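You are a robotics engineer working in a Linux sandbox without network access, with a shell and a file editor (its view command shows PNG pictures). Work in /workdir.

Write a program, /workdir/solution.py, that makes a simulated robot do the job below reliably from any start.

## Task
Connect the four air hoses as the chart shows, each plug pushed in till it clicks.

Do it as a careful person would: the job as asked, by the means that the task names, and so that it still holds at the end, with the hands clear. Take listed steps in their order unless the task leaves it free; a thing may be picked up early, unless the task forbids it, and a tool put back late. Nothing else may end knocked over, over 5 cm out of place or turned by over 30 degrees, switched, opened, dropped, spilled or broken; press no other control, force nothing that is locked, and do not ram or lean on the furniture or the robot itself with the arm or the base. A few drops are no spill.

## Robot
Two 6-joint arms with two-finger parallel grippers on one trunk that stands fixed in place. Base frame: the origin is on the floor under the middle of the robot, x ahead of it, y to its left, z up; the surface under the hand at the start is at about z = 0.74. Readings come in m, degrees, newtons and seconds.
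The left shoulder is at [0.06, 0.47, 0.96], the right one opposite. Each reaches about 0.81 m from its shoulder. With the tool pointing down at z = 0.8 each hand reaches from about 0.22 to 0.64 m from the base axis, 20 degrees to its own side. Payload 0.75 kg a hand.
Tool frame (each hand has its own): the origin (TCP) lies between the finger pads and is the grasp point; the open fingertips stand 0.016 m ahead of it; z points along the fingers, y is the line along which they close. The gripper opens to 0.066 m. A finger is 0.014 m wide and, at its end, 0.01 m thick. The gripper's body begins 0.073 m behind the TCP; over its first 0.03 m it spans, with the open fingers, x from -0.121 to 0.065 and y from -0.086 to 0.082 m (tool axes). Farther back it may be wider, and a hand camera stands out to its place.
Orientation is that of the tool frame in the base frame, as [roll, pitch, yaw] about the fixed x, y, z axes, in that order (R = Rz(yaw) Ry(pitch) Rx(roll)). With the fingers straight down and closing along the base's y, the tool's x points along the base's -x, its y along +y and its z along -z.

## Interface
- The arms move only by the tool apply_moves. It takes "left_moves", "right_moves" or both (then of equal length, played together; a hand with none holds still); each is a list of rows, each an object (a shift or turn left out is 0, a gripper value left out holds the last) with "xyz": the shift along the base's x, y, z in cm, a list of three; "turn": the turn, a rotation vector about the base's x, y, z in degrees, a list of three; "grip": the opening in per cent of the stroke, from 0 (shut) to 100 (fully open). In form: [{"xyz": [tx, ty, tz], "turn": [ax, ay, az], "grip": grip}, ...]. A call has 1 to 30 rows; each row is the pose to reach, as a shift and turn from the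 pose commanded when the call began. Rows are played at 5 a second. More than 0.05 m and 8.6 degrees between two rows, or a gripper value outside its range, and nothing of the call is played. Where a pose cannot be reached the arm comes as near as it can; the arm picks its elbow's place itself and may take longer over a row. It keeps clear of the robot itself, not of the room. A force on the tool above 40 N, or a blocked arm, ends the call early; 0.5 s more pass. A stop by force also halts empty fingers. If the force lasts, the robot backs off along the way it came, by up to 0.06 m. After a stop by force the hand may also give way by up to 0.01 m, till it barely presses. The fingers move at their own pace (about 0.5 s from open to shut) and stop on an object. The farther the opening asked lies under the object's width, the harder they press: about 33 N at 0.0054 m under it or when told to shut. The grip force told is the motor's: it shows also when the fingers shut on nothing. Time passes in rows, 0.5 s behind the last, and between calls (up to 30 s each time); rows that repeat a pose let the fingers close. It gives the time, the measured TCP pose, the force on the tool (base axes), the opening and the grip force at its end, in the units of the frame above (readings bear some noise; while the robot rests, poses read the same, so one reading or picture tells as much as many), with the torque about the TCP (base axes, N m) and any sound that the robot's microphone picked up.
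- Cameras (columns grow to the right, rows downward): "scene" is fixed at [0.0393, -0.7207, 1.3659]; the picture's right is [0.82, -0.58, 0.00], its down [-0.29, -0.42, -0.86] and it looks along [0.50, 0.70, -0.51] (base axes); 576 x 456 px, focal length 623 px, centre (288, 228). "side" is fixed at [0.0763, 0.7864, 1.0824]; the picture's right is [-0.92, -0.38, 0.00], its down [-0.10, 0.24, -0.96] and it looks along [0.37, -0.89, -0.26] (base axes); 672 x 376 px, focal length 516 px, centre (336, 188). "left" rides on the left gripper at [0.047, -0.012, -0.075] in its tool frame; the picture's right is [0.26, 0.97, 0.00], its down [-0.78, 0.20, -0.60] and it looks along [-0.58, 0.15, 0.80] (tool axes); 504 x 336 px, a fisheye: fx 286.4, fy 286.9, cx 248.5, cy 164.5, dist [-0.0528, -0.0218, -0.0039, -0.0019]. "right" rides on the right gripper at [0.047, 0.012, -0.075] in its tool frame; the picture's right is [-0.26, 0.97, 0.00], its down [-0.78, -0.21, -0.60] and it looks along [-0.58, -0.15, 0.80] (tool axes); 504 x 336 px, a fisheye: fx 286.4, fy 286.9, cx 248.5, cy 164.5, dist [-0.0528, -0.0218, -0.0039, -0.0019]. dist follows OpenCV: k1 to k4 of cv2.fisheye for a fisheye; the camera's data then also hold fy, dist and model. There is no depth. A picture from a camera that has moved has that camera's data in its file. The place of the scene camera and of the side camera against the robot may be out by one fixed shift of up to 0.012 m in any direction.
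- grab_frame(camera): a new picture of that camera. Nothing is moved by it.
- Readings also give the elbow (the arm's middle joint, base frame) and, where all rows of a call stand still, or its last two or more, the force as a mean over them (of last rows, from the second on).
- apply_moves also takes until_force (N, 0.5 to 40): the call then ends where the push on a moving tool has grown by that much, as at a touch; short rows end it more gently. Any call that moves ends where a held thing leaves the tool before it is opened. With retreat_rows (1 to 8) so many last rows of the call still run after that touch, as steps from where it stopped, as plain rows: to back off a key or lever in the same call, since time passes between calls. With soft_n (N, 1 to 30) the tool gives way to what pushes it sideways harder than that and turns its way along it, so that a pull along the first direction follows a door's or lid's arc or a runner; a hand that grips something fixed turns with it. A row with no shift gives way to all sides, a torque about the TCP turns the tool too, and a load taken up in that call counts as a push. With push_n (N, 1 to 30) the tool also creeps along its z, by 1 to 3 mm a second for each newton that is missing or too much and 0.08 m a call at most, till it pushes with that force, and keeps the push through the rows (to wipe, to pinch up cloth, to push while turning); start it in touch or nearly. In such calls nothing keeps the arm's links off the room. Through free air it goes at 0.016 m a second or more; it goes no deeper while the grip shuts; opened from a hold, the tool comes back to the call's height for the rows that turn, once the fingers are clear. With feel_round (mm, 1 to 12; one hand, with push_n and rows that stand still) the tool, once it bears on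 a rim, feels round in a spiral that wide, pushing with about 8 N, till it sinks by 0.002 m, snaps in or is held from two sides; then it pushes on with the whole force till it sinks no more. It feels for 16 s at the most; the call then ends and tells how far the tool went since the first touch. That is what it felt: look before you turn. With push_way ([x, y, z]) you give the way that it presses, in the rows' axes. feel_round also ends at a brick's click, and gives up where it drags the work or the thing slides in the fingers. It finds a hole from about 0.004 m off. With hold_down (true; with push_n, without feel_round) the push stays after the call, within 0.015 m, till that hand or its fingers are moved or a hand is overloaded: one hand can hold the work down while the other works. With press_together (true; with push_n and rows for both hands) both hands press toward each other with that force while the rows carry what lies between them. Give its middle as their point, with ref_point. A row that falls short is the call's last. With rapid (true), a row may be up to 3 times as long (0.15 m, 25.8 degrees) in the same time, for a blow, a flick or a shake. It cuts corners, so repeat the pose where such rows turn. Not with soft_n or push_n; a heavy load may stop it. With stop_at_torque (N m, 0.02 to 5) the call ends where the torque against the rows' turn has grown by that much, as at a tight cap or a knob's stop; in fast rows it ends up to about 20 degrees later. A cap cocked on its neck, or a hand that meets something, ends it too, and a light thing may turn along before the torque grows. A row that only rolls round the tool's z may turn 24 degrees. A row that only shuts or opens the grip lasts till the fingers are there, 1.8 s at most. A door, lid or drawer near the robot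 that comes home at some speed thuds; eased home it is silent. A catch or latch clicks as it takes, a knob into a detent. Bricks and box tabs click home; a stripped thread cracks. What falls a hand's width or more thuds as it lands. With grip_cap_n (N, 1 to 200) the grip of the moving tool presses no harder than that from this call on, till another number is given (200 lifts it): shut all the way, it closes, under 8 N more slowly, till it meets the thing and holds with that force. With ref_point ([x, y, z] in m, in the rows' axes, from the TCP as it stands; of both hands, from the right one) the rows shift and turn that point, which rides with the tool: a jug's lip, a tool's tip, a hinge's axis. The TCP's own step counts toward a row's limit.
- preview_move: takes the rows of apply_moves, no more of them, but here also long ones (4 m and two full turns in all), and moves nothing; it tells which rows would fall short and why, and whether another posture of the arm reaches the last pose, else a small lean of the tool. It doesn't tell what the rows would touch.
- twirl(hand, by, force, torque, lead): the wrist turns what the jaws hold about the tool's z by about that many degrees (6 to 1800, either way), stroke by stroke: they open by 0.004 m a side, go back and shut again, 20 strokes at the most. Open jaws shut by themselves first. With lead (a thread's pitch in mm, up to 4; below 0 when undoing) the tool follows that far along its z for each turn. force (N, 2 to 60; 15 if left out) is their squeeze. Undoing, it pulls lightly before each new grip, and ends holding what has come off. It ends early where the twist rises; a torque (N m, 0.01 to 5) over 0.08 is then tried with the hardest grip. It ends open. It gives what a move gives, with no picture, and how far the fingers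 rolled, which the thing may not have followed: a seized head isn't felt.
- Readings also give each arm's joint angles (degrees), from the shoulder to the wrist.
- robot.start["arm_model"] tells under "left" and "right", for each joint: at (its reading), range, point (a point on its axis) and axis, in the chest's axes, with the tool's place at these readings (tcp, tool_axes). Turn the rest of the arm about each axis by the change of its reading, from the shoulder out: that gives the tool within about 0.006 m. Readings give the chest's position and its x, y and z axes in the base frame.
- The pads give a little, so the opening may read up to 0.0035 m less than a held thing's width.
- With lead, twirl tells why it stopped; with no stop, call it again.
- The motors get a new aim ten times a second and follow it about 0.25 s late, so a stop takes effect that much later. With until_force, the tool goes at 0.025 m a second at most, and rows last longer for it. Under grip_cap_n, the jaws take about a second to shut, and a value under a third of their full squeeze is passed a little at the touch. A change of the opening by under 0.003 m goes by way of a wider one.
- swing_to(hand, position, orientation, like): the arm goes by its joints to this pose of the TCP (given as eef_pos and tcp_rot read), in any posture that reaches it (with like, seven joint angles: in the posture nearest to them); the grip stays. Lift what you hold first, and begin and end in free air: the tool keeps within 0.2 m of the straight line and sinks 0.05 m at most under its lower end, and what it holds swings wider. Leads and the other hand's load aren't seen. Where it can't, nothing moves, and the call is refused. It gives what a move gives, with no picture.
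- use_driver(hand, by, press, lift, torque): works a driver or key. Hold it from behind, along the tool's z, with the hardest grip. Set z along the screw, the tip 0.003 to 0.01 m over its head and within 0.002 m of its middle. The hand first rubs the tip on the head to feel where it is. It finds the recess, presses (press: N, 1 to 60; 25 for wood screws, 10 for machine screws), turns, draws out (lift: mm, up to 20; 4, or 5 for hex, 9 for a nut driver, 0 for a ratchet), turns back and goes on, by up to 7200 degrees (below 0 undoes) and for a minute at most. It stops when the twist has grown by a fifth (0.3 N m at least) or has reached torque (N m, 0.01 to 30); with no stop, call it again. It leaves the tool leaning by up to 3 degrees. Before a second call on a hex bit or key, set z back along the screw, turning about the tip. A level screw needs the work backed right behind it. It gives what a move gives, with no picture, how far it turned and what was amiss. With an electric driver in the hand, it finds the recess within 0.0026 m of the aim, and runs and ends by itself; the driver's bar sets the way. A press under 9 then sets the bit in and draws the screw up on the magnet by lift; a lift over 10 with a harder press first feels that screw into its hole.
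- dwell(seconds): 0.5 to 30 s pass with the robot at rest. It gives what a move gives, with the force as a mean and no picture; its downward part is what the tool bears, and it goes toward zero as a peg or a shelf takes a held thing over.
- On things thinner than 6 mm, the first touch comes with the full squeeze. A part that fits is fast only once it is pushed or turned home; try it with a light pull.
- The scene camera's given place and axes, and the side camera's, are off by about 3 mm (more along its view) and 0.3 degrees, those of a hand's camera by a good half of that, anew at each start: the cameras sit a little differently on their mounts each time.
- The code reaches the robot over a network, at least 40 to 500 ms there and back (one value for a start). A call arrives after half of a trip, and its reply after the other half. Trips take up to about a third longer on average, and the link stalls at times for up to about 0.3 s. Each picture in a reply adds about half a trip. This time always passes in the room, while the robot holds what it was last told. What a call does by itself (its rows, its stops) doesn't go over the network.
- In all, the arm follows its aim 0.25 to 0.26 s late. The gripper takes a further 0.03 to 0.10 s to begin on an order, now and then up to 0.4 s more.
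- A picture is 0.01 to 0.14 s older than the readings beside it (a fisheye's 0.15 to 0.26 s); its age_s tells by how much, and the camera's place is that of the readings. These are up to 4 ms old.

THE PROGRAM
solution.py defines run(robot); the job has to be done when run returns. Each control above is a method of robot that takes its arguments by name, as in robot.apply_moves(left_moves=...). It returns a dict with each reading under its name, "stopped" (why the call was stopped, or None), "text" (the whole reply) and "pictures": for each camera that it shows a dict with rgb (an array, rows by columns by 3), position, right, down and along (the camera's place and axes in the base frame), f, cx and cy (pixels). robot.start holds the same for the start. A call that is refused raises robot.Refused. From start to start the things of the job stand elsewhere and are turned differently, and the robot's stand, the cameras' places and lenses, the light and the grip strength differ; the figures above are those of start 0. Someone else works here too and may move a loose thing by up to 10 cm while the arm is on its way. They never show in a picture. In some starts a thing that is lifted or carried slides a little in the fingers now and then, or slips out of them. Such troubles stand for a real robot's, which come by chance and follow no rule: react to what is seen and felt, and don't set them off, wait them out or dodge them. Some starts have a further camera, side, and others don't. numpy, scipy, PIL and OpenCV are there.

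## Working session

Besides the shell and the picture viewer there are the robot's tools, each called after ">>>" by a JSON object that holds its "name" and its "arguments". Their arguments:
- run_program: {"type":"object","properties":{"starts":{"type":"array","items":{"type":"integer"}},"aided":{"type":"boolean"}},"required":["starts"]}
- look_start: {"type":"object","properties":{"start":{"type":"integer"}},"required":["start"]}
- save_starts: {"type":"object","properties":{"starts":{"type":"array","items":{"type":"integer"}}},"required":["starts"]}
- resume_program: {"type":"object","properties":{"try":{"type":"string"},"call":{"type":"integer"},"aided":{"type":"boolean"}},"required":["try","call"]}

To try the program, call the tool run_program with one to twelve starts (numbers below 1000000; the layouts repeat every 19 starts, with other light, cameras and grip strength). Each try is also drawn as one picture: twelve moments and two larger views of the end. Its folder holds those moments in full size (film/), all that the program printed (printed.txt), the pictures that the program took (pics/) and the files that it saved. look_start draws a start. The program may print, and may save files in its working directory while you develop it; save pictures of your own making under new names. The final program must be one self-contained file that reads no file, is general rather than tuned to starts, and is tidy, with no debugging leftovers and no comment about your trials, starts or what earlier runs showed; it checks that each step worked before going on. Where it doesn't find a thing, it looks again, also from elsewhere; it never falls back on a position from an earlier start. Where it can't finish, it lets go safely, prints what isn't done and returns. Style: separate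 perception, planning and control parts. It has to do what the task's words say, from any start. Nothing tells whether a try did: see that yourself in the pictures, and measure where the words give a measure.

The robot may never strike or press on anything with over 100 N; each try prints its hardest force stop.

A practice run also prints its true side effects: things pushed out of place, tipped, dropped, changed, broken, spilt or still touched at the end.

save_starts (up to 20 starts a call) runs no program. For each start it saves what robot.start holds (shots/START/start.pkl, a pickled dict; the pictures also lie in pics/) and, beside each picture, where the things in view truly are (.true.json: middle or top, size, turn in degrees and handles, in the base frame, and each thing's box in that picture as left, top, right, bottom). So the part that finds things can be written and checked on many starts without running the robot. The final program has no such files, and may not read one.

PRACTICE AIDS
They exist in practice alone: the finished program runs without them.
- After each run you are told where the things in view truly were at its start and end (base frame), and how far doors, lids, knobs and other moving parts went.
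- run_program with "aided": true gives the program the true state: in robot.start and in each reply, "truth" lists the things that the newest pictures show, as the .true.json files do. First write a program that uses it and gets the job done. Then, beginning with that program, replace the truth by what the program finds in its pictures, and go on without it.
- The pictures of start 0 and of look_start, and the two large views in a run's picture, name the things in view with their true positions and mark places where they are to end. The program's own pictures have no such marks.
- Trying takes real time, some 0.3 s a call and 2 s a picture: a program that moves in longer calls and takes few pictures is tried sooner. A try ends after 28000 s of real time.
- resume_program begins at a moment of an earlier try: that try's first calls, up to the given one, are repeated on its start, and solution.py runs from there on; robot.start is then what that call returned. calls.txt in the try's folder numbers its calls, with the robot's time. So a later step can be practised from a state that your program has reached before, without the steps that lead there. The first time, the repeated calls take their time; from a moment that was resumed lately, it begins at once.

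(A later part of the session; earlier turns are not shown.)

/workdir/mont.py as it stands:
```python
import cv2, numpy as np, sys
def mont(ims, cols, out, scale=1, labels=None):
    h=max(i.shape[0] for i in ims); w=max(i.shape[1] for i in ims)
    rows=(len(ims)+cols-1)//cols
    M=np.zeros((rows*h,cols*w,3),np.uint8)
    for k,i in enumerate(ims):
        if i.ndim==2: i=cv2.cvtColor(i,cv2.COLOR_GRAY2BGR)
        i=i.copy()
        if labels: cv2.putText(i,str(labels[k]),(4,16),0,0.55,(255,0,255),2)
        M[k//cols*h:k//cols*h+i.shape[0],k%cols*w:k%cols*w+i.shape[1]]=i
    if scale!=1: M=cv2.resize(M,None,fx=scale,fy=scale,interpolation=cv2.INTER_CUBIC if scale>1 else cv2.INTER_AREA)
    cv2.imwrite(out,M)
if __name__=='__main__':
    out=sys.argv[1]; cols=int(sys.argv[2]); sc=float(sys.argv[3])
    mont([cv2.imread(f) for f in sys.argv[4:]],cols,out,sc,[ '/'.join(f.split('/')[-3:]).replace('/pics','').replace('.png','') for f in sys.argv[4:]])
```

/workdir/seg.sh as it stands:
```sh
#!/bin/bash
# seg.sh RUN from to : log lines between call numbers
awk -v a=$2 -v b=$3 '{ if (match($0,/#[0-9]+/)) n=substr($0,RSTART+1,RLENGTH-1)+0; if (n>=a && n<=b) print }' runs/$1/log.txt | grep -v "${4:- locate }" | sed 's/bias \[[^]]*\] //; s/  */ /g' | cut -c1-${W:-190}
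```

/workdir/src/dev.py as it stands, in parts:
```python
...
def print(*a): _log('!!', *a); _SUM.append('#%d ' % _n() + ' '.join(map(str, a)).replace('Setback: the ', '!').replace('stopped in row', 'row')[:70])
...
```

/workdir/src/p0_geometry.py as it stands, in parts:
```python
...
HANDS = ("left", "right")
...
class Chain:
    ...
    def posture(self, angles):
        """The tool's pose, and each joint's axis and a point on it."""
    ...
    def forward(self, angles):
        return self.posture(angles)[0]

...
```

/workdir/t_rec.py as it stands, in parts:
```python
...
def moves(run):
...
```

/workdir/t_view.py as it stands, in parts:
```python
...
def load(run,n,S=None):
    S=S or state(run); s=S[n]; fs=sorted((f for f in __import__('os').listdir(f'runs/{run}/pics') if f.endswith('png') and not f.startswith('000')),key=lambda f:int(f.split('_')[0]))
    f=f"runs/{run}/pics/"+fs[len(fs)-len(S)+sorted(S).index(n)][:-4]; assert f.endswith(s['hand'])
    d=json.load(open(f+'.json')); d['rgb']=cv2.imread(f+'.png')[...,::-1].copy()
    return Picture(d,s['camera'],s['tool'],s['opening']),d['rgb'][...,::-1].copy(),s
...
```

View /workdir/v/a.png

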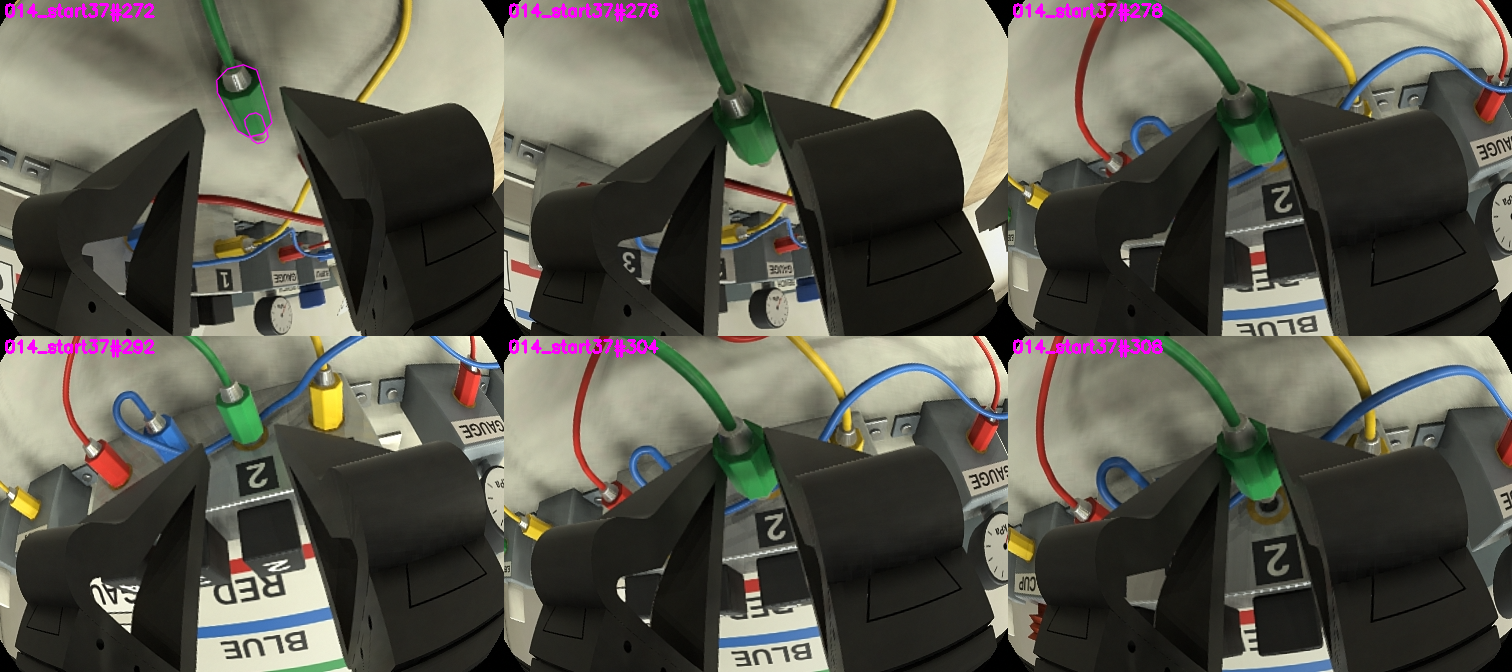

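```bash
cd /workdir && grep -n "STEP\|LAY" runs/014_start37/log.txt | cut -c1-200; ls runs/014_start37/film; python3 t_view.py 014_start37:160,166,172,176,180,184,188,192,196,200,204,208
```

```text
81:STEP #53 ('red', 1, '(0.4799 0.1220 0.7482) yaw -83.3 pitch 1.2', "left barrel's ends 0.037 (28, 0, 90) cost 6.0 direct 0")
96:  LAY (0.3696 0.0600 0.7480) yaw -108.0 pitch 0.0 doubtful False
109:STEP #70 ('red', 1, '(0.3745 0.0628 0.7479) yaw -106.5 pitch 0.1', 'left barrel 0.031 (28, 0, 0) cost 0.0 direct 1')
150:STEP #94 ('green', 7, '(0.4480 -0.1617 0.7481) yaw 63.3 pitch -0.0', 'right barrel 0.031 (22, 0, 0) cost 0.3 direct 1')
191:STEP #118 ('yellow', 6, '(0.3477 -0.2799 0.7480) yaw 65.6 pitch -0.7', 'right barrel 0.031 (28, 0, 0) cost 0.0 direct 1')
231:STEP #141 ('yellow', 2, '(0.2961 -0.2073 0.7480) yaw 77.1 pitch -0.2', 'right barrel 0.031 (28, 0, 0) cost 0.0 direct 1')
273:STEP #166 ('blue', 0, '(0.3413 -0.0773 0.7478) yaw -110.5 pitch -2.4', 'left barrel 0.031 (28, 0, 0) cost 0.0 direct 1')
314:STEP #190 ('blue', 4, '(0.2980 -0.0416 0.7481) yaw -125.6 pitch 0.8', 'right barrel 0.031 (16, 7, 0) cost 1.3 direct 1')
354:STEP #215 ('red', 5, '(0.4957 0.1439 0.7479) yaw 4.7 pitch -0.2', 'left hose 0.020 (28, 0, 0) cost 8.3 direct 0')
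374:  LAY (0.3386 -0.0600 0.7480) yaw -58.7 pitch 0.0 doubtful False
382:STEP #231 ('red', 5, '(0.2406 -0.0294 0.7481) yaw -124.0 pitch -0.2', 'left barrel 0.031 (35, 0, 0) cost 6.3 direct 0')
397:  LAY (0.3086 -0.0750 0.7480) yaw -73.7 pitch 0.0 doubtful False
406:STEP #245 ('red', 5, '(0.3111 -0.0756 0.7480) yaw -78.4 pitch -0.1', 'right barrel 0.031 (28, 0, 0) cost 0.0 direct 1')
445:STEP #268 ('green', 3, '(0.3966 -0.1424 0.7480) yaw 66.9 pitch -0.7', 'right barrel 0.031 (28, 0, 0) cost 0.0 direct 1')
560:STEP #343 None
573:STEP #350 None
00_0s.png
01_28s.png
02_62s.png
03_95s.png
04_130s.png
05_167s.png
06_224s.png
07_281s.png
08_357s.png
09_446s.png
10_556s.png
11_679s.png
```

View /workdir/v/a.png

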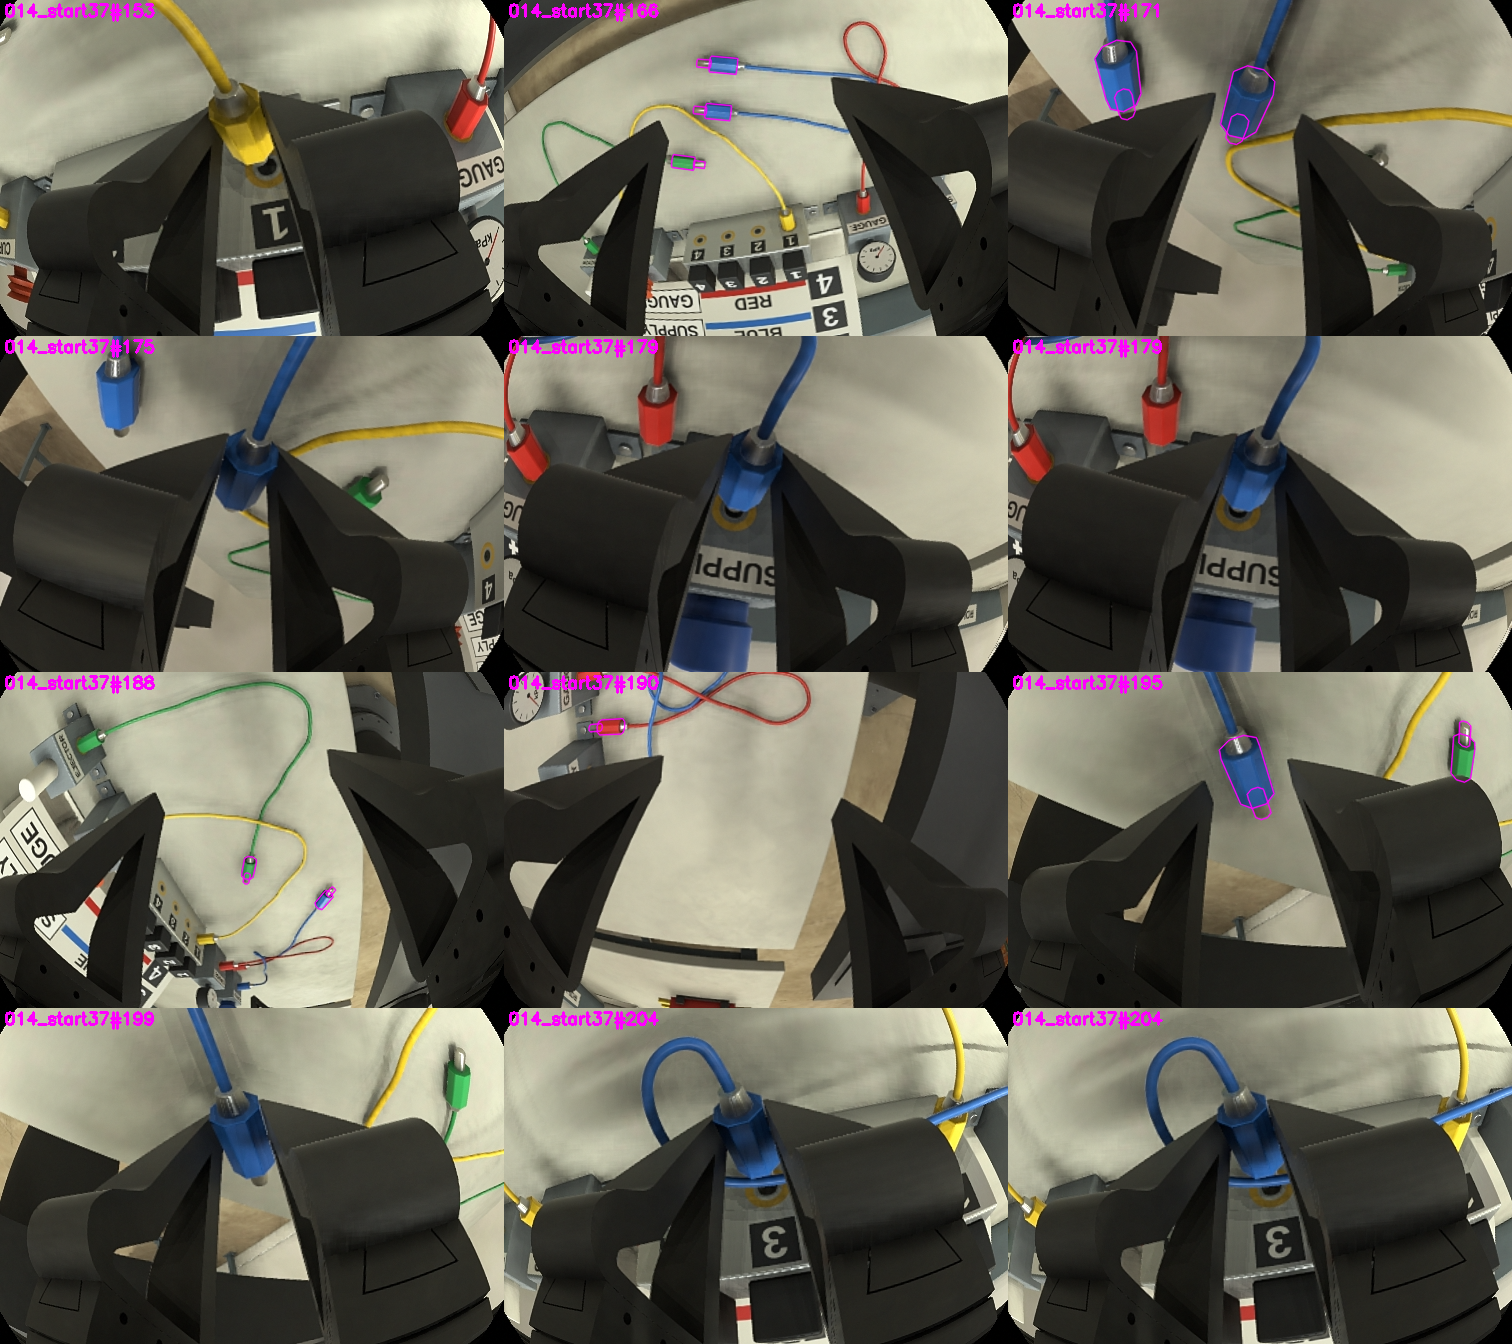

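View /workdir/runs/014_start37/film.png

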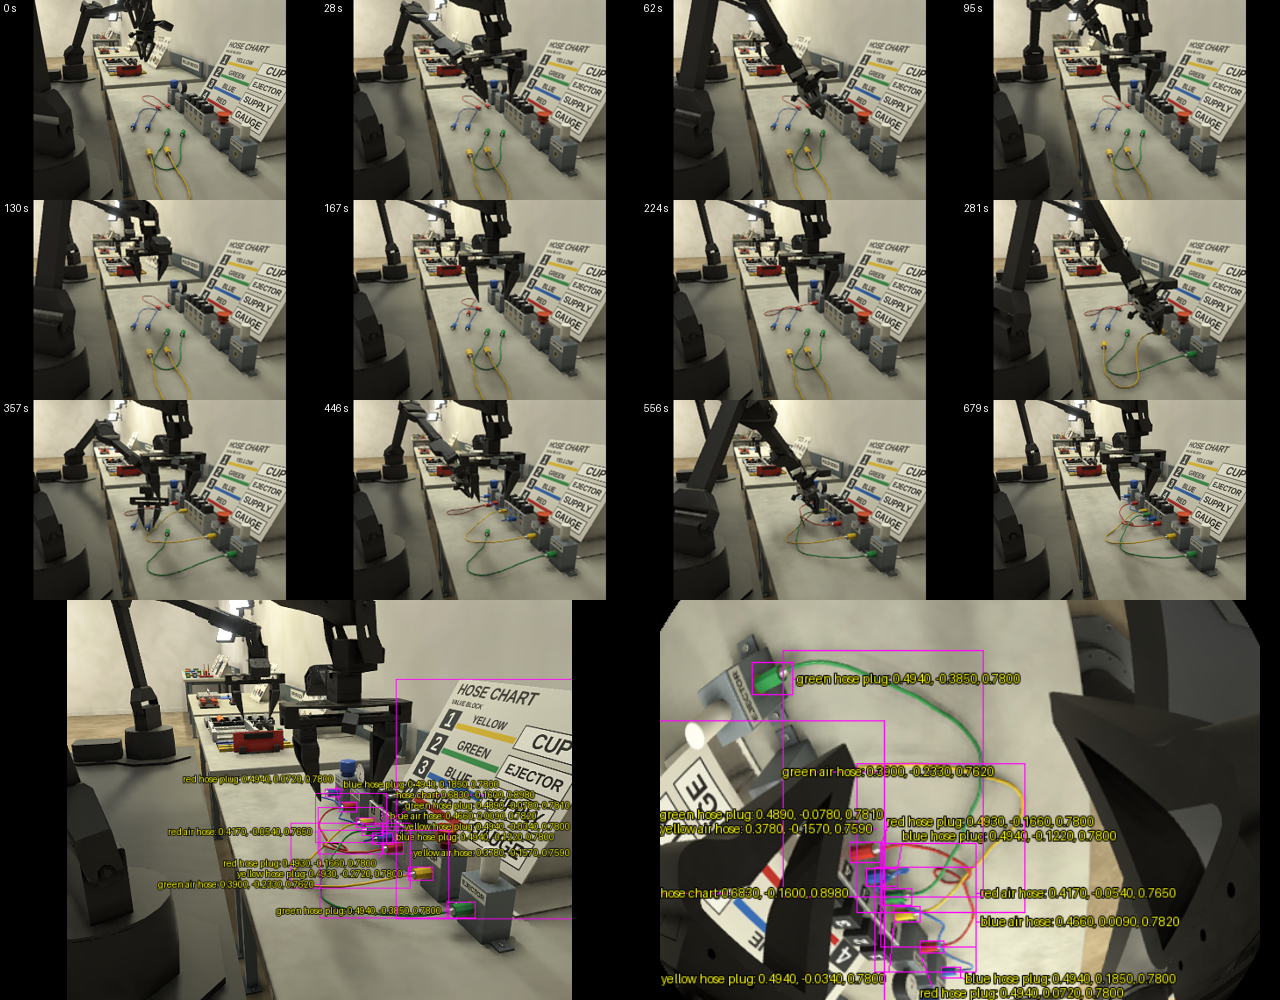

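```bash
cd /workdir && cat > t_wind.py <<'EOF'
from t_rec import *
import glob
err=[]
for run in sorted(os.path.basename(p) for a in sys.argv[1:] for p in glob.glob('runs/'+a+'*')):
    M=moves(run); held={h:None for h in HANDS}; L=pickle.load(open(f'runs/{run}/log.pkl','rb')); out=[]
    for m in M:
        h=m['h']; r=L[m['n']][2]; shut=r[h+'_grasp_force']>10
        if shut and held[h] is None: held[h]=[m['n'],[]]
        if held[h]:
            held[h][1]+=[np.arctan2(*m['ch'].forward(q)[1::-1,1])-np.pi/2 for q in m['aims']]
            if len(held[h])==2: held[h].append(m['ch'].posture(m['q'])[1][:,2]@m['q'])
            if not shut:
                a=np.degrees(np.unwrap(held[h][1])); b=np.degrees([held[h][2],m['ch'].posture(m['q'])[1][:,2]@m['q']])
                err.append((a[-1]-a[0])-(b[1]-b[0]))
                if abs(a[-1]-a[0])>150: out.append('#%d %s %.0f (%.0f->%.0f)'%(held[h][0],h[0],a[-1]-a[0],*b))
                held[h]=None
    print(run,out)
print(np.abs(err).max(),np.std(err))
EOF
python3 t_wind.py 011 013 014
```

```text
011_start0 []
011_start1 []
011_start16 ['#74 r -158 (154->1)']
011_start17 []
011_start5 []
011_start9 []
013_start21 ['#260 r -344 (183->-115)', '#345 r -196 (210->-9)']
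013_start22 []
013_start23 []
013_start25 []
013_start26 []
013_start27 ['#62 r -190 (179->-9)']
013_start28 []
013_start29 []
013_start32 []
013_start33 []
013_start35 []
013_start37 []
014_start23 []
014_start28 ['#56 r -163 (154->-13)']
014_start37 ['#197 r -238 (220->-10)']
45.53858381416268 13.491502803836152
```

```bash
cd /workdir && grep -n "STEP\|LAY" runs/013_start35/log.txt | cut -c1-150; python3 t_view.py 013_start35:228,236,246,250,258,262,266,272,278,290,292,300
```

```text
86:STEP #56 ('green', '(0.4685 -0.2102 0.7485) yaw 104.4 pitch -0.2', "(7, 'right', 0.031, 35, -7, -30) cost 9.2 direct 0")
103:  LAY (0.3750 -0.2700 0.7480) yaw 134.6 pitch 0.0
116:STEP #75 ('green', '(0.3767 -0.2708 0.7478) yaw 140.3 pitch 0.4', "(7, 'right', 0.031, 28, 0, 0) cost 0.0 direct 1")
160:STEP #102 ('blue', '(0.4081 -0.0146 0.7479) yaw -120.5 pitch -0.3', "(0, 'left', 0.031, 22, 0, 0) cost 0.3 direct 1")
201:STEP #127 ('red', '(0.4843 0.0940 0.7479) yaw -98.8 pitch -0.1', "(1, 'left', 0.028, 8, 28, 0) cost 11.7 direct 0")
217:  LAY (0.3300 0.1200 0.7480) yaw -136.7 pitch 0.0
229:STEP #144 ('red', '(0.3308 0.1298 0.7479) yaw -142.9 pitch 0.9', "(1, 'left', 0.031, 28, 0, 0) cost 0.0 direct 1")
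269:STEP #168 ('yellow', '(0.3370 -0.1148 0.7479) yaw 112.9 pitch 0.2', "(6, 'right', 0.031, 28, 0, 0) cost 0.0 direct 1")
311:STEP #193 ('green', '(0.4523 -0.3236 0.7479) yaw 21.8 pitch -0.3', "(3, 'right', 0.031, 28, -14, 0) cost 1.9 direct 1")
327:  LAY (0.3000 -0.2550 0.7480) yaw 77.1 pitch 0.0
338:STEP #210 ('green', '(0.2967 -0.2536 0.7479) yaw 92.1 pitch 0.2', "(3, 'right', 0.031, 28, 0, 0) cost 0.5 direct 1")
380:STEP #235 ('red', '(0.4192 0.0987 0.7480) yaw -98.8 pitch 0.6', "(5, 'left', 0.031, 28, 0, 0) cost 4.0 direct 0")
396:  LAY (0.3450 -0.0750 0.7480) yaw -61.5 pitch 0.0
407:STEP #252 ('red', '(0.3342 -0.0340 0.7480) yaw -89.2 pitch -0.0', "(5, 'right', 0.031, 16, 0, 0) cost 0.6 direct 1")
445:STEP #274 ('blue', '(0.3435 0.0530 0.7480) yaw -142.2 pitch 0.3', "(4, 'left', 0.031, 35, 0, 0) cost 1.2 direct 1")
501:STEP #316 ('yellow', '(0.2955 -0.1515 0.7477) yaw 106.9 pitch -0.1', "(2, 'right', 0.031, 35, 0, 0) cost 0.3 direct 1")
536:STEP #337 None
563:STEP #356 None
```

View /workdir/v/a.png

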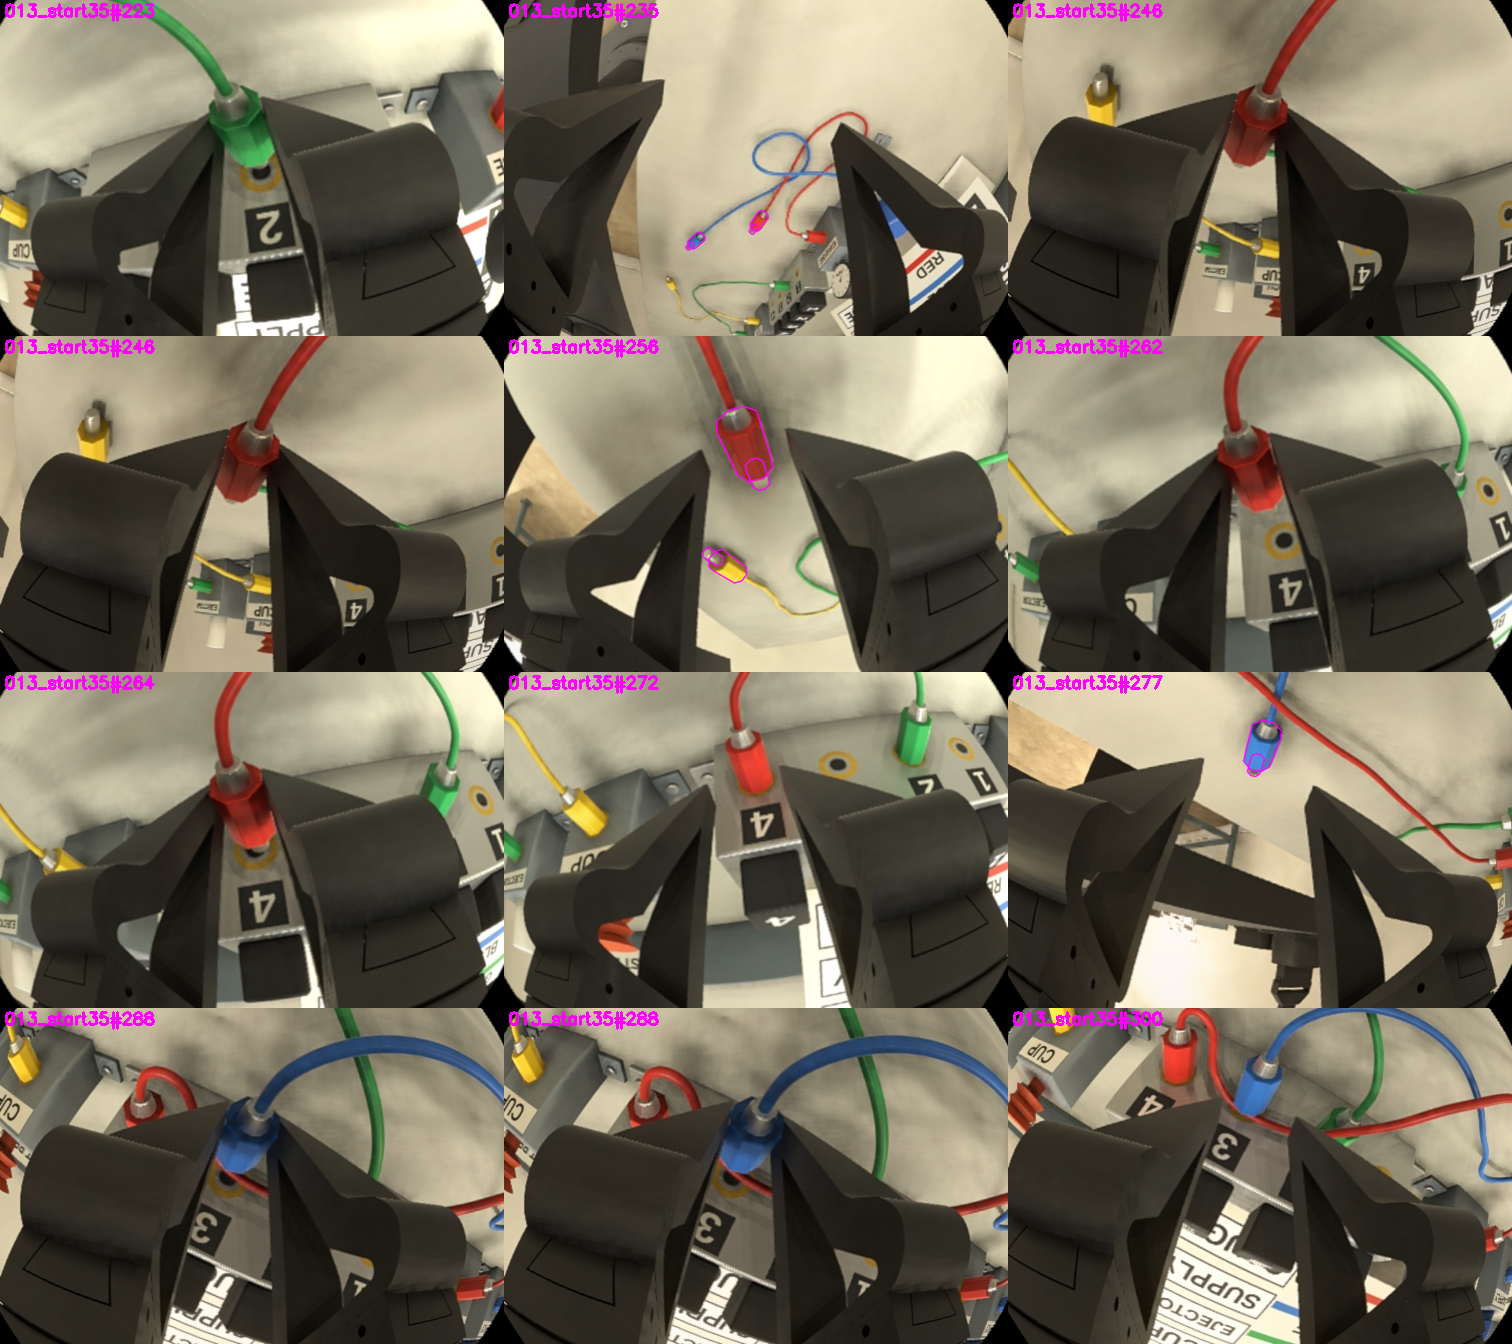

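```bash
cd /workdir && for r in 014_start28 014_start23; do grep -B8 "ENTER False" runs/$r/log.txt | sed 's/bias \[[^]]*\] //; s/  */ /g' | cut -c1-170; done; for r in runs/013_start2[2679] runs/014*; do echo $r; grep -B3 "SIGHT" $r/log.txt | grep locate | awk '{printf "%s ", ($4=="None")?"N":"y"} END {print ""}'; done; ./seg.sh 014_start23 44 66
```

```text
 #83 held [-1.1 0.08 15.17] lean 24.6 yaw 0.9 firm True w 0.0157
 SIGHT (array([-28.75, 1.79, 23.22]), 0)
 #84 r t=178 [ 518.64 -172.55 792.63] miss [ 0.86 0.73 -0.76] F [-9.9 -7.4 2.4] w 0.0157
 #85 locate right [-0.14 0.24 -0.03 -0. 0.02 0.04] (0.5605 -0.0012 0.7800) yaw 0.0 pitch 0.0 [ 0.48 0.14 -0.17 -2.02 -1.34 -4.28]
 #85 held [-0.97 0.39 14.66] lean 25.7 yaw -0.2 firm True w 0.0157
 SIGHT (array([-6.97, -0.01, -1. ]), 0)
 #86 r t=180 [ 522.25 -173.65 792.5 ] miss [-0.24 -0.23 -0.27] F [1.9 0.9 2.4] w 0.0157
 #87 press 5 miss [-5.42 -3.25 -5. ] [ 0.31 0.61 -0.39] lack [-1.06 -0.37 -1.42 -0.51 -0.37 -0.5 ] F [-19.2 -9.8 4.3] w 0.0156
 ENTER False [ 1.44 -3.22 -5.38] nudge [0. 0.]
--
 #89 held [-0.71 0.38 14.34] lean 26.8 yaw -0.5 firm True w 0.0156
 SIGHT (array([-27.48, -1.7 , 23.17]), 0)
 #90 r t=188 [ 516.58 -172.38 791.6 ] miss [-1.67 1.52 -0.86] F [-8.6 -6.1 1.9] w 0.0156
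 #91 locate right [-0.36 0.38 0.25 0.02 -0.01 0.08] (0.5605 -0.0012 0.7800) yaw 0.0 pitch 0.0 [ 0.48 0.14 -0.17 -2.02 -1.34 -4.28]
 #91 held [-0.76 0.36 14.36] lean 26.3 yaw -0.4 firm True w 0.0156
 SIGHT (array([-8.78, 0.85, -1.07]), 0)
 #92 r t=191 [ 522.2 -173.85 792.03] miss [-0.39 -0.59 -0.71] F [-7.8 -6.4 2.9] w 0.0156
 #93 press 5 miss [-5.43 0.32 -4.42] [ 0.11 0.55 -0.06] lack [-1.31 -0.49 -1.67 -0.67 -0.51 -0.3 ] F [-21.4 -10.1 5.9] w 0.0157
 ENTER False [ 1.45 0.3 -4.76] nudge [0. 0.]
 #98 held [ 0.1 0.38 12.53] lean 36.5 yaw -0.5 firm True w 0.0156
 SIGHT (array([-29.23, -0.35, 23.43]), 0)
 #99 r t=197 [ 466.15 -269.98 789.92] miss [-0.14 0.8 -0.24] F [-5.4 -3.1 4.6] w 0.0156
 #100 locate right [ 0.64 -0.21 0.58 0.03 -0.09 -0.07] (0.5089 -0.0985 0.7800) yaw -0.1 pitch 0.0 [-0.01 0.17 -0.62 0.57 -0.22 -1.06]
 #100 held [-0.57 0.15 13.64] lean 33.8 yaw 0.4 firm True w 0.0156
 SIGHT (array([-6.3 , 1.27, 0.11]), 0)
 #101 r t=199 [ 470.67 -270.31 791.98] miss [0.58 0.54 0.52] F [ 0.2 1.2 -6.8] w 0.0156
 #102 press 5 miss [-4.8 0.47 1.65] [-0.19 0.36 0.42] lack [-0.99 -1.06 -1.82 -1.11 -0.15 0.07] F [-16.1 -4.6 0.9] w 0.0156
 ENTER False [2.13 0.38 1.42] nudge [0. 0.]
runs/013_start22
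N N y y N N y y y N y y y N y y y y 
runs/013_start26
y N N N y y y N y N y y y y N y 
runs/013_start27
y y y y y y y y y y y y y N y y y N 
runs/013_start29
y y y y y N y y y y y y y y y N y y 
runs/014_start23
y y y y y y N y N N N y N y N N N N 
runs/014_start28
y y y y y y y y y N N N y y N y y y N N 
runs/014_start37
y y y y y y y y N N N N N y N y N y N y y y 
 #44 l t=99 [250.47 299.88 969.23] miss [ 0.46 -0.08 -0.77] F [ 7.1 -4.8 0.4] w 0.0659
 #45 plugs r 0.344 -0.030 0.748 -73 l1.1; b 0.328 0.050 0.748 -86 l0.9; b 0.272 0.042 0.748 -82 l0.8 
STEP #45 ('green', 7, '(0.4324 -0.2635 0.7481) yaw 105.3 pitch -0.5', 'right barrel 0.031 (22, -14, 0) cost 2.2 direct 1')
 known r1 0.398 -0.015 0.748 -75 l1.6; r5 0.344 -0.030 0.748 -73 l1.1; g7 0.432 -0.263 0.748 105 l2.4; y6 0.329 -0.176 0.747 68 l0.8; y2 0.277 -0.156 0.748 70 l0.5; g3 0.378 -0.279 0.748 105
 #46 l t=105 [340.16 360.13 960.81] miss [0.15 0.08 0.81] F [-7.6 2. -2.4] w 0.0659
 #47 r t=107 [ 422.35 -298.59 820.05] miss [-1.16 0.82 -1.01] F [-0.4 0.6 3.8] w 0.0308
 #48 plugs r5 0.345 -0.032 0.748 -72 l1.1; g7 0.433 -0.261 0.747 106 l2.4; g3 0.378 -0.278 0.748 105 l1.1 
 REGARD right barrel 0.031 (22, -14, 0) cost 2.2 direct 1 (0.4327 -0.2609 0.7467) yaw 105.9 pitch 0.1 grip (0.4332 -0.2628 0.7467) yaw 105.9 pitch 0.1
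 #49 r t=110 [ 431.29 -278.95 781.5 ] miss [ 2.2 -0.4 0.92] F [-6.1 -3.1 4. ] w 0.0308
 #50 plugs r1 0.397 -0.011 0.748 -75 l1.5; g7 0.433 -0.262 0.748 105 l2.4 
 REGARD right barrel 0.031 (22, -14, 0) cost 2.2 direct 1 (0.4326 -0.2622 0.7479) yaw 104.9 pitch -0.9 grip (0.4331 -0.2642 0.7479) yaw 104.9 pitch -0.9
 #51 r t=113 [ 431.33 -271.65 763.57] miss [ 0.07 -0.74 0.99] F [-8.7 -5.1 8.6] w 0.0313
 #52 grip 0 0.0164 F [-6. -2.2 4.5] (0.4319 -0.2708 0.7632) yaw -69.4 pitch -21.3
 #53 r t=116 [ 432.74 -269.99 788.62] miss [0.67 0.78 0.41] F [ 2. 1.6 -8.3] w 0.0161
 #54 held [-1.06 -0.1 19.1 ] lean 23.6 yaw -1.5 firm False w 0.0161
!! Setback: the green plug can't be put in as it is held.
 LAY (0.3938 -0.1950 0.7480) yaw 109.1 pitch 0.0 doubtful False
 #55 r t=120 [ 394.63 -204.07 784.91] miss [-2.26 -0.62 -1.09] F [ 1. -0.6 3.9] w 0.0157
 #56 held [-1.07 0.13 18.65] lean 23.5 yaw -1.0 firm False w 0.0157
 #57 r t=122 [ 397.91 -202.64 764.98] miss [1.02 0.81 0.99] F [-5.8 -3.5 4.9] w 0.0157
 #58 grip 0.026699999999999998 0.0267 F [-1.6 0.1 -0.7] (0.3980 -0.2030 0.7649) yaw -71.0 pitch -22.8
 #59 r t=125 [ 404.51 -218.75 807.15] miss [0.68 0.68 0.78] F [ 8.3 5.6 -7. ] w 0.0267
 #60 r t=128 [ 340.36 -199.56 950.28] miss [0.32 0.4 0.28] F [ 0.8 1.4 -6.2] w 0.0659
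 #61 plugs r5 0.344 -0.033 0.748 -73 l2.1; r1 0.398 -0.016 0.748 -73 l2.4; y2 0.278 -0.157 0.748 68 l1.5; y6 0.330 -0.178 0.748 68 l1.8; g7 0.395 -0.198 0.748 112 l2.5; b 0.328 0.046 0.748 -
 #62 r t=132 [ 320.37 -201.13 939.72] miss [ 0.43 -1.12 -0.27] F [6. 7.5 0.5] w 0.0659
 #63 plugs r1 0.397 -0.015 0.748 -73 l2.5; y6 0.330 -0.178 0.748 68 l1.6; g7 0.395 -0.199 0.748 112 l2.5; g3 0.357 -0.260 0.748 114 l2.1 
STEP #63 ('red', 1, '(0.3975 -0.0151 0.7477) yaw -73.4 pitch 0.5', 'left barrel 0.031 (28, 0, 0) cost 0.0 direct 1')
 known r1 0.397 -0.015 0.748 -73 l2.5; r5 0.344 -0.033 0.748 -73 l2.1; g7 0.395 -0.199 0.748 112 l2.5; y6 0.330 -0.178 0.748 68 l1.6; y2 0.278 -0.157 0.748 68 l1.5; g3 0.357 -0.260 0.748 114
 #64 r t=137 [ 339.93 -359.18 959.42] miss [-0.15 0.79 -0.58] F [ 8.1 3.9 -1. ] w 0.0659
 #65 l t=140 [385.43 20.26 815.31] miss [-1.15 -1.25 -0.47] F [-6.1 8.2 4.1] w 0.031
 #66 plugs r5 0.344 -0.033 0.748 -73 l2.2; r1 0.397 -0.016 0.749 -73 l2.4; y2 0.279 -0.156 0.748 68 l1.7 
 REGARD left barrel 0.031 (28, 0, 0) cost 0.0 direct 1 (0.3971 -0.0155 0.7486) yaw -72.8 pitch -0.9 grip (0.3965 -0.0136 0.7486) yaw -72.8 pitch -0.9
```

```bash
cd /workdir && cat > t_ent.py <<'EOF'
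import re,glob,sys,numpy as np
np.set_printoptions(precision=2,suppress=True)
rows=[]
for f in sorted(p for a in sys.argv[1:] for p in glob.glob(f'runs/{a}*/log.txt')):
    for l in open(f):
        if l.startswith('STEP') and "('" in l: col=l.split("'")[1]; hand='left' if 'left' in l else 'right'
        if ' locate ' in l: loc='None' not in l
        if ' held ' in l: depth=float(re.search(r'\[([^\]]*)\]',l).group(1).split()[2])
        if 'ENTER' in l:
            t=[float(x) for x in re.search(r'\[([^\]]*)\]',l).group(1).split()]; ok='True' in l
            rows.append([col,hand,ok,loc,depth,t,None])
        if 'PUSH True' in l: rows[-1][6]=[float(x) for x in re.search(r'\[([^\]]*)\]',l).group(1).split()]
for name,sel in [(c,lambda r,c=c:r[0]==c) for c in ('red','yellow','green','blue')]+[(c,lambda r,c=c:r[1]==c) for c in ('left','right')]+[('loc',lambda r:r[3]),('noloc',lambda r:not r[3]),('deep',lambda r:r[4]<13),('shallow',lambda r:r[4]>=13)]:
    R=[r for r in rows if sel(r)]; T=np.array([r[5] for r in R if r[2]]); P=np.array([r[6] for r in R if r[6]])
    print(name,len(R),'miss',sum(not r[2] for r in R),'enter',T.mean(0),T.std(0),'home',P.mean(0),P.std(0))
EOF
python3 t_ent.py 011 013; echo; python3 t_ent.py 014
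```

```text
red 6 miss 0 enter [7.2  0.12 0.26] [0.39 0.14 0.25] home [13.16  0.15  0.39] [0.31 0.08 0.33]
yellow 9 miss 3 enter [ 7.3  -0.06  0.14] [0.72 0.22 0.35] home [14.28 -0.18  0.11] [0.66 0.29 0.2 ]
green 9 miss 0 enter [7.59 0.25 0.9 ] [0.79 0.26 0.31] home [13.15  0.08  0.95] [1.94 0.29 0.4 ]
blue 6 miss 0 enter [7.34 0.11 0.21] [0.49 0.27 0.3 ] home [14.02  0.14  0.1 ] [0.4  0.26 0.32]
left 8 miss 0 enter [ 7.22 -0.05  0.08] [0.32 0.17 0.28] home [13.55  0.04  0.21] [0.38 0.19 0.39]
right 22 miss 3 enter [7.45 0.19 0.59] [0.75 0.26 0.42] home [13.67  0.05  0.5 ] [1.45 0.32 0.49]
loc 22 miss 3 enter [7.35 0.09 0.48] [0.62 0.27 0.47] home [13.5  -0.02  0.46] [1.36 0.28 0.5 ]
noloc 8 miss 0 enter [7.48 0.19 0.35] [0.74 0.23 0.38] home [13.92  0.18  0.29] [0.76 0.23 0.41]
deep 22 miss 0 enter [7.39 0.11 0.4 ] [0.52 0.26 0.47] home [13.66  0.05  0.35] [1.01 0.27 0.47]
shallow 8 miss 3 enter [7.37 0.16 0.62] [1.08 0.27 0.25] home [13.54  0.02  0.62] [1.82 0.31 0.45]Traceback (most recent call last):
  File "/workdir/t_ent.py", line 8, in <module>
    if ' held ' in l: depth=float(re.search(r'\[([^\]]*)\]',l).group(1).split()[2])
                                  ^^^^^^^^^^^^^^^^^^^^^^^^^^^^^^^^^^
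AttributeError: 'NoneType' object has no attribute 'group'
```

```bash
cd /workdir && sed -i "s/if ' held ' in l:/if ' held [' in l:/" t_ent.py && python3 t_ent.py 011 013; for r in 013_start27 013_start29 013_start32; do grep -B5 "ENTER False" runs/$r/log.txt | grep -v locate | sed 's/bias \[[^]]*\] //; s/  */ /g' | cut -c1-170; done
```

```text
red 35 miss 2 enter [7.36 0.25 0.1 ] [0.56 0.31 0.34] home [13.87  0.24  0.09] [0.59 0.29 0.4 ]
yellow 34 miss 2 enter [ 7.13 -0.16  0.1 ] [0.76 0.35 0.46] home [14.11 -0.09  0.16] [0.8  0.29 0.51]
green 40 miss 8 enter [7.3  0.03 0.57] [0.72 0.44 0.32] home [13.92  0.03  0.49] [0.52 0.46 0.35]
blue 32 miss 0 enter [7.22 0.26 0.15] [0.59 0.33 0.34] home [13.68  0.25  0.16] [0.85 0.34 0.33]
left 61 miss 2 enter [7.26 0.31 0.07] [0.62 0.28 0.3 ] home [13.77  0.32  0.09] [0.72 0.27 0.33]
right 80 miss 10 enter [ 7.25 -0.09  0.36] [0.71 0.4  0.46] home [14.   -0.07  0.34] [0.7  0.37 0.47]
loc 100 miss 9 enter [7.27 0.04 0.26] [0.67 0.38 0.44] home [13.9   0.06  0.25] [0.66 0.34 0.42]
noloc 41 miss 3 enter [7.22 0.22 0.15] [0.66 0.42 0.35] home [13.89  0.24  0.18] [0.83 0.43 0.46]
deep 119 miss 9 enter [7.28 0.08 0.23] [0.59 0.36 0.42] home [13.86  0.09  0.23] [0.7  0.32 0.39]
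shallow 22 miss 3 enter [7.1  0.18 0.24] [1.01 0.57 0.41] home [14.1   0.23  0.23] [0.79 0.62 0.61]
 #141 held [-4.01 0.13 12.13] lean 16.8 yaw 1.3 firm True w 0.0152
 SIGHT (array([-6.98, 0.25, 0.61]), 0)
 #142 r t=247 [467.62 -28.64 789.29] miss [ 0.51 -0.2 -0.85] F [-6.4 -7.6 1.1] w 0.0152
 #143 press 5 miss [-5.08 1.12 -1.21] [0.26 0.76 0.35] lack [-1.59 -0.45 -1.2 -0.76 -0.81 -0.59] F [-20.9 -18.4 3.6] w 0.0152
 ENTER False [ 1.78 0.86 -1.68] nudge [0. 0.]
 #141 held [-3.05 0.1 12.45] lean 28.8 yaw 0.1 firm True w 0.0159
 SIGHT (array([-7.14, 1.1 , -1.57]), 0)
 #142 r t=232 [ 462. -275.26 789.64] miss [-0.18 -1.25 -0.37] F [1. 2. 3.2] w 0.0159
 #143 press 5 miss [-6.54 -3.52 -5.39] [ 0.08 1.1 -0.01] lack [-0.63 -0.36 -1.23 -1.12 0.03 0.65] F [-16.7 -6.8 6.6] w 0.0158
 ENTER False [ 0.31 -3.63 -6.09] nudge [0. 0.]
 #160 held [-2.85 0.27 14.71] lean 14.6 yaw 0.7 firm True w 0.0154
 SIGHT (array([-4.04, -3.9 , -1.18]), 0)
 #161 r t=254 [465.04 -32.95 791.5 ] miss [ 0.92 -3.77 -1.6 ] F [-12.7 -17.5 2.7] w 0.0154
 #162 press 5 miss [-5.51 -0.14 -2.54] [0.52 0.73 0.45] lack [-1.4 -0.53 -1.53 -0.53 -0.75 -1.03] F [-20.8 -19.8 4. ] w 0.0154
 ENTER False [ 1.31 -0.57 -2.98] nudge [0. 0.]
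--
 #166 held [-2.39 0.41 13.94] lean 16.7 yaw 0.0 firm True w 0.0154
 SIGHT (array([-6.17, -1.32, 2.67]), 0)
 #167 r t=261 [464.3 -30.34 791.1 ] miss [-0.25 -1.07 -1.43] F [-11.6 -15.6 1.2] w 0.0154
 #168 press 5 miss [-6.48 0.34 -2.7 ] [0.62 0.82 0.23] lack [-1.44 -0.59 -1.26 -0.56 -1.08 -0.93] F [-21.1 -20.8 4.5] w 0.0154
 ENTER False [ 0.34 -0.02 -3.19] nudge [0. 0.]
```

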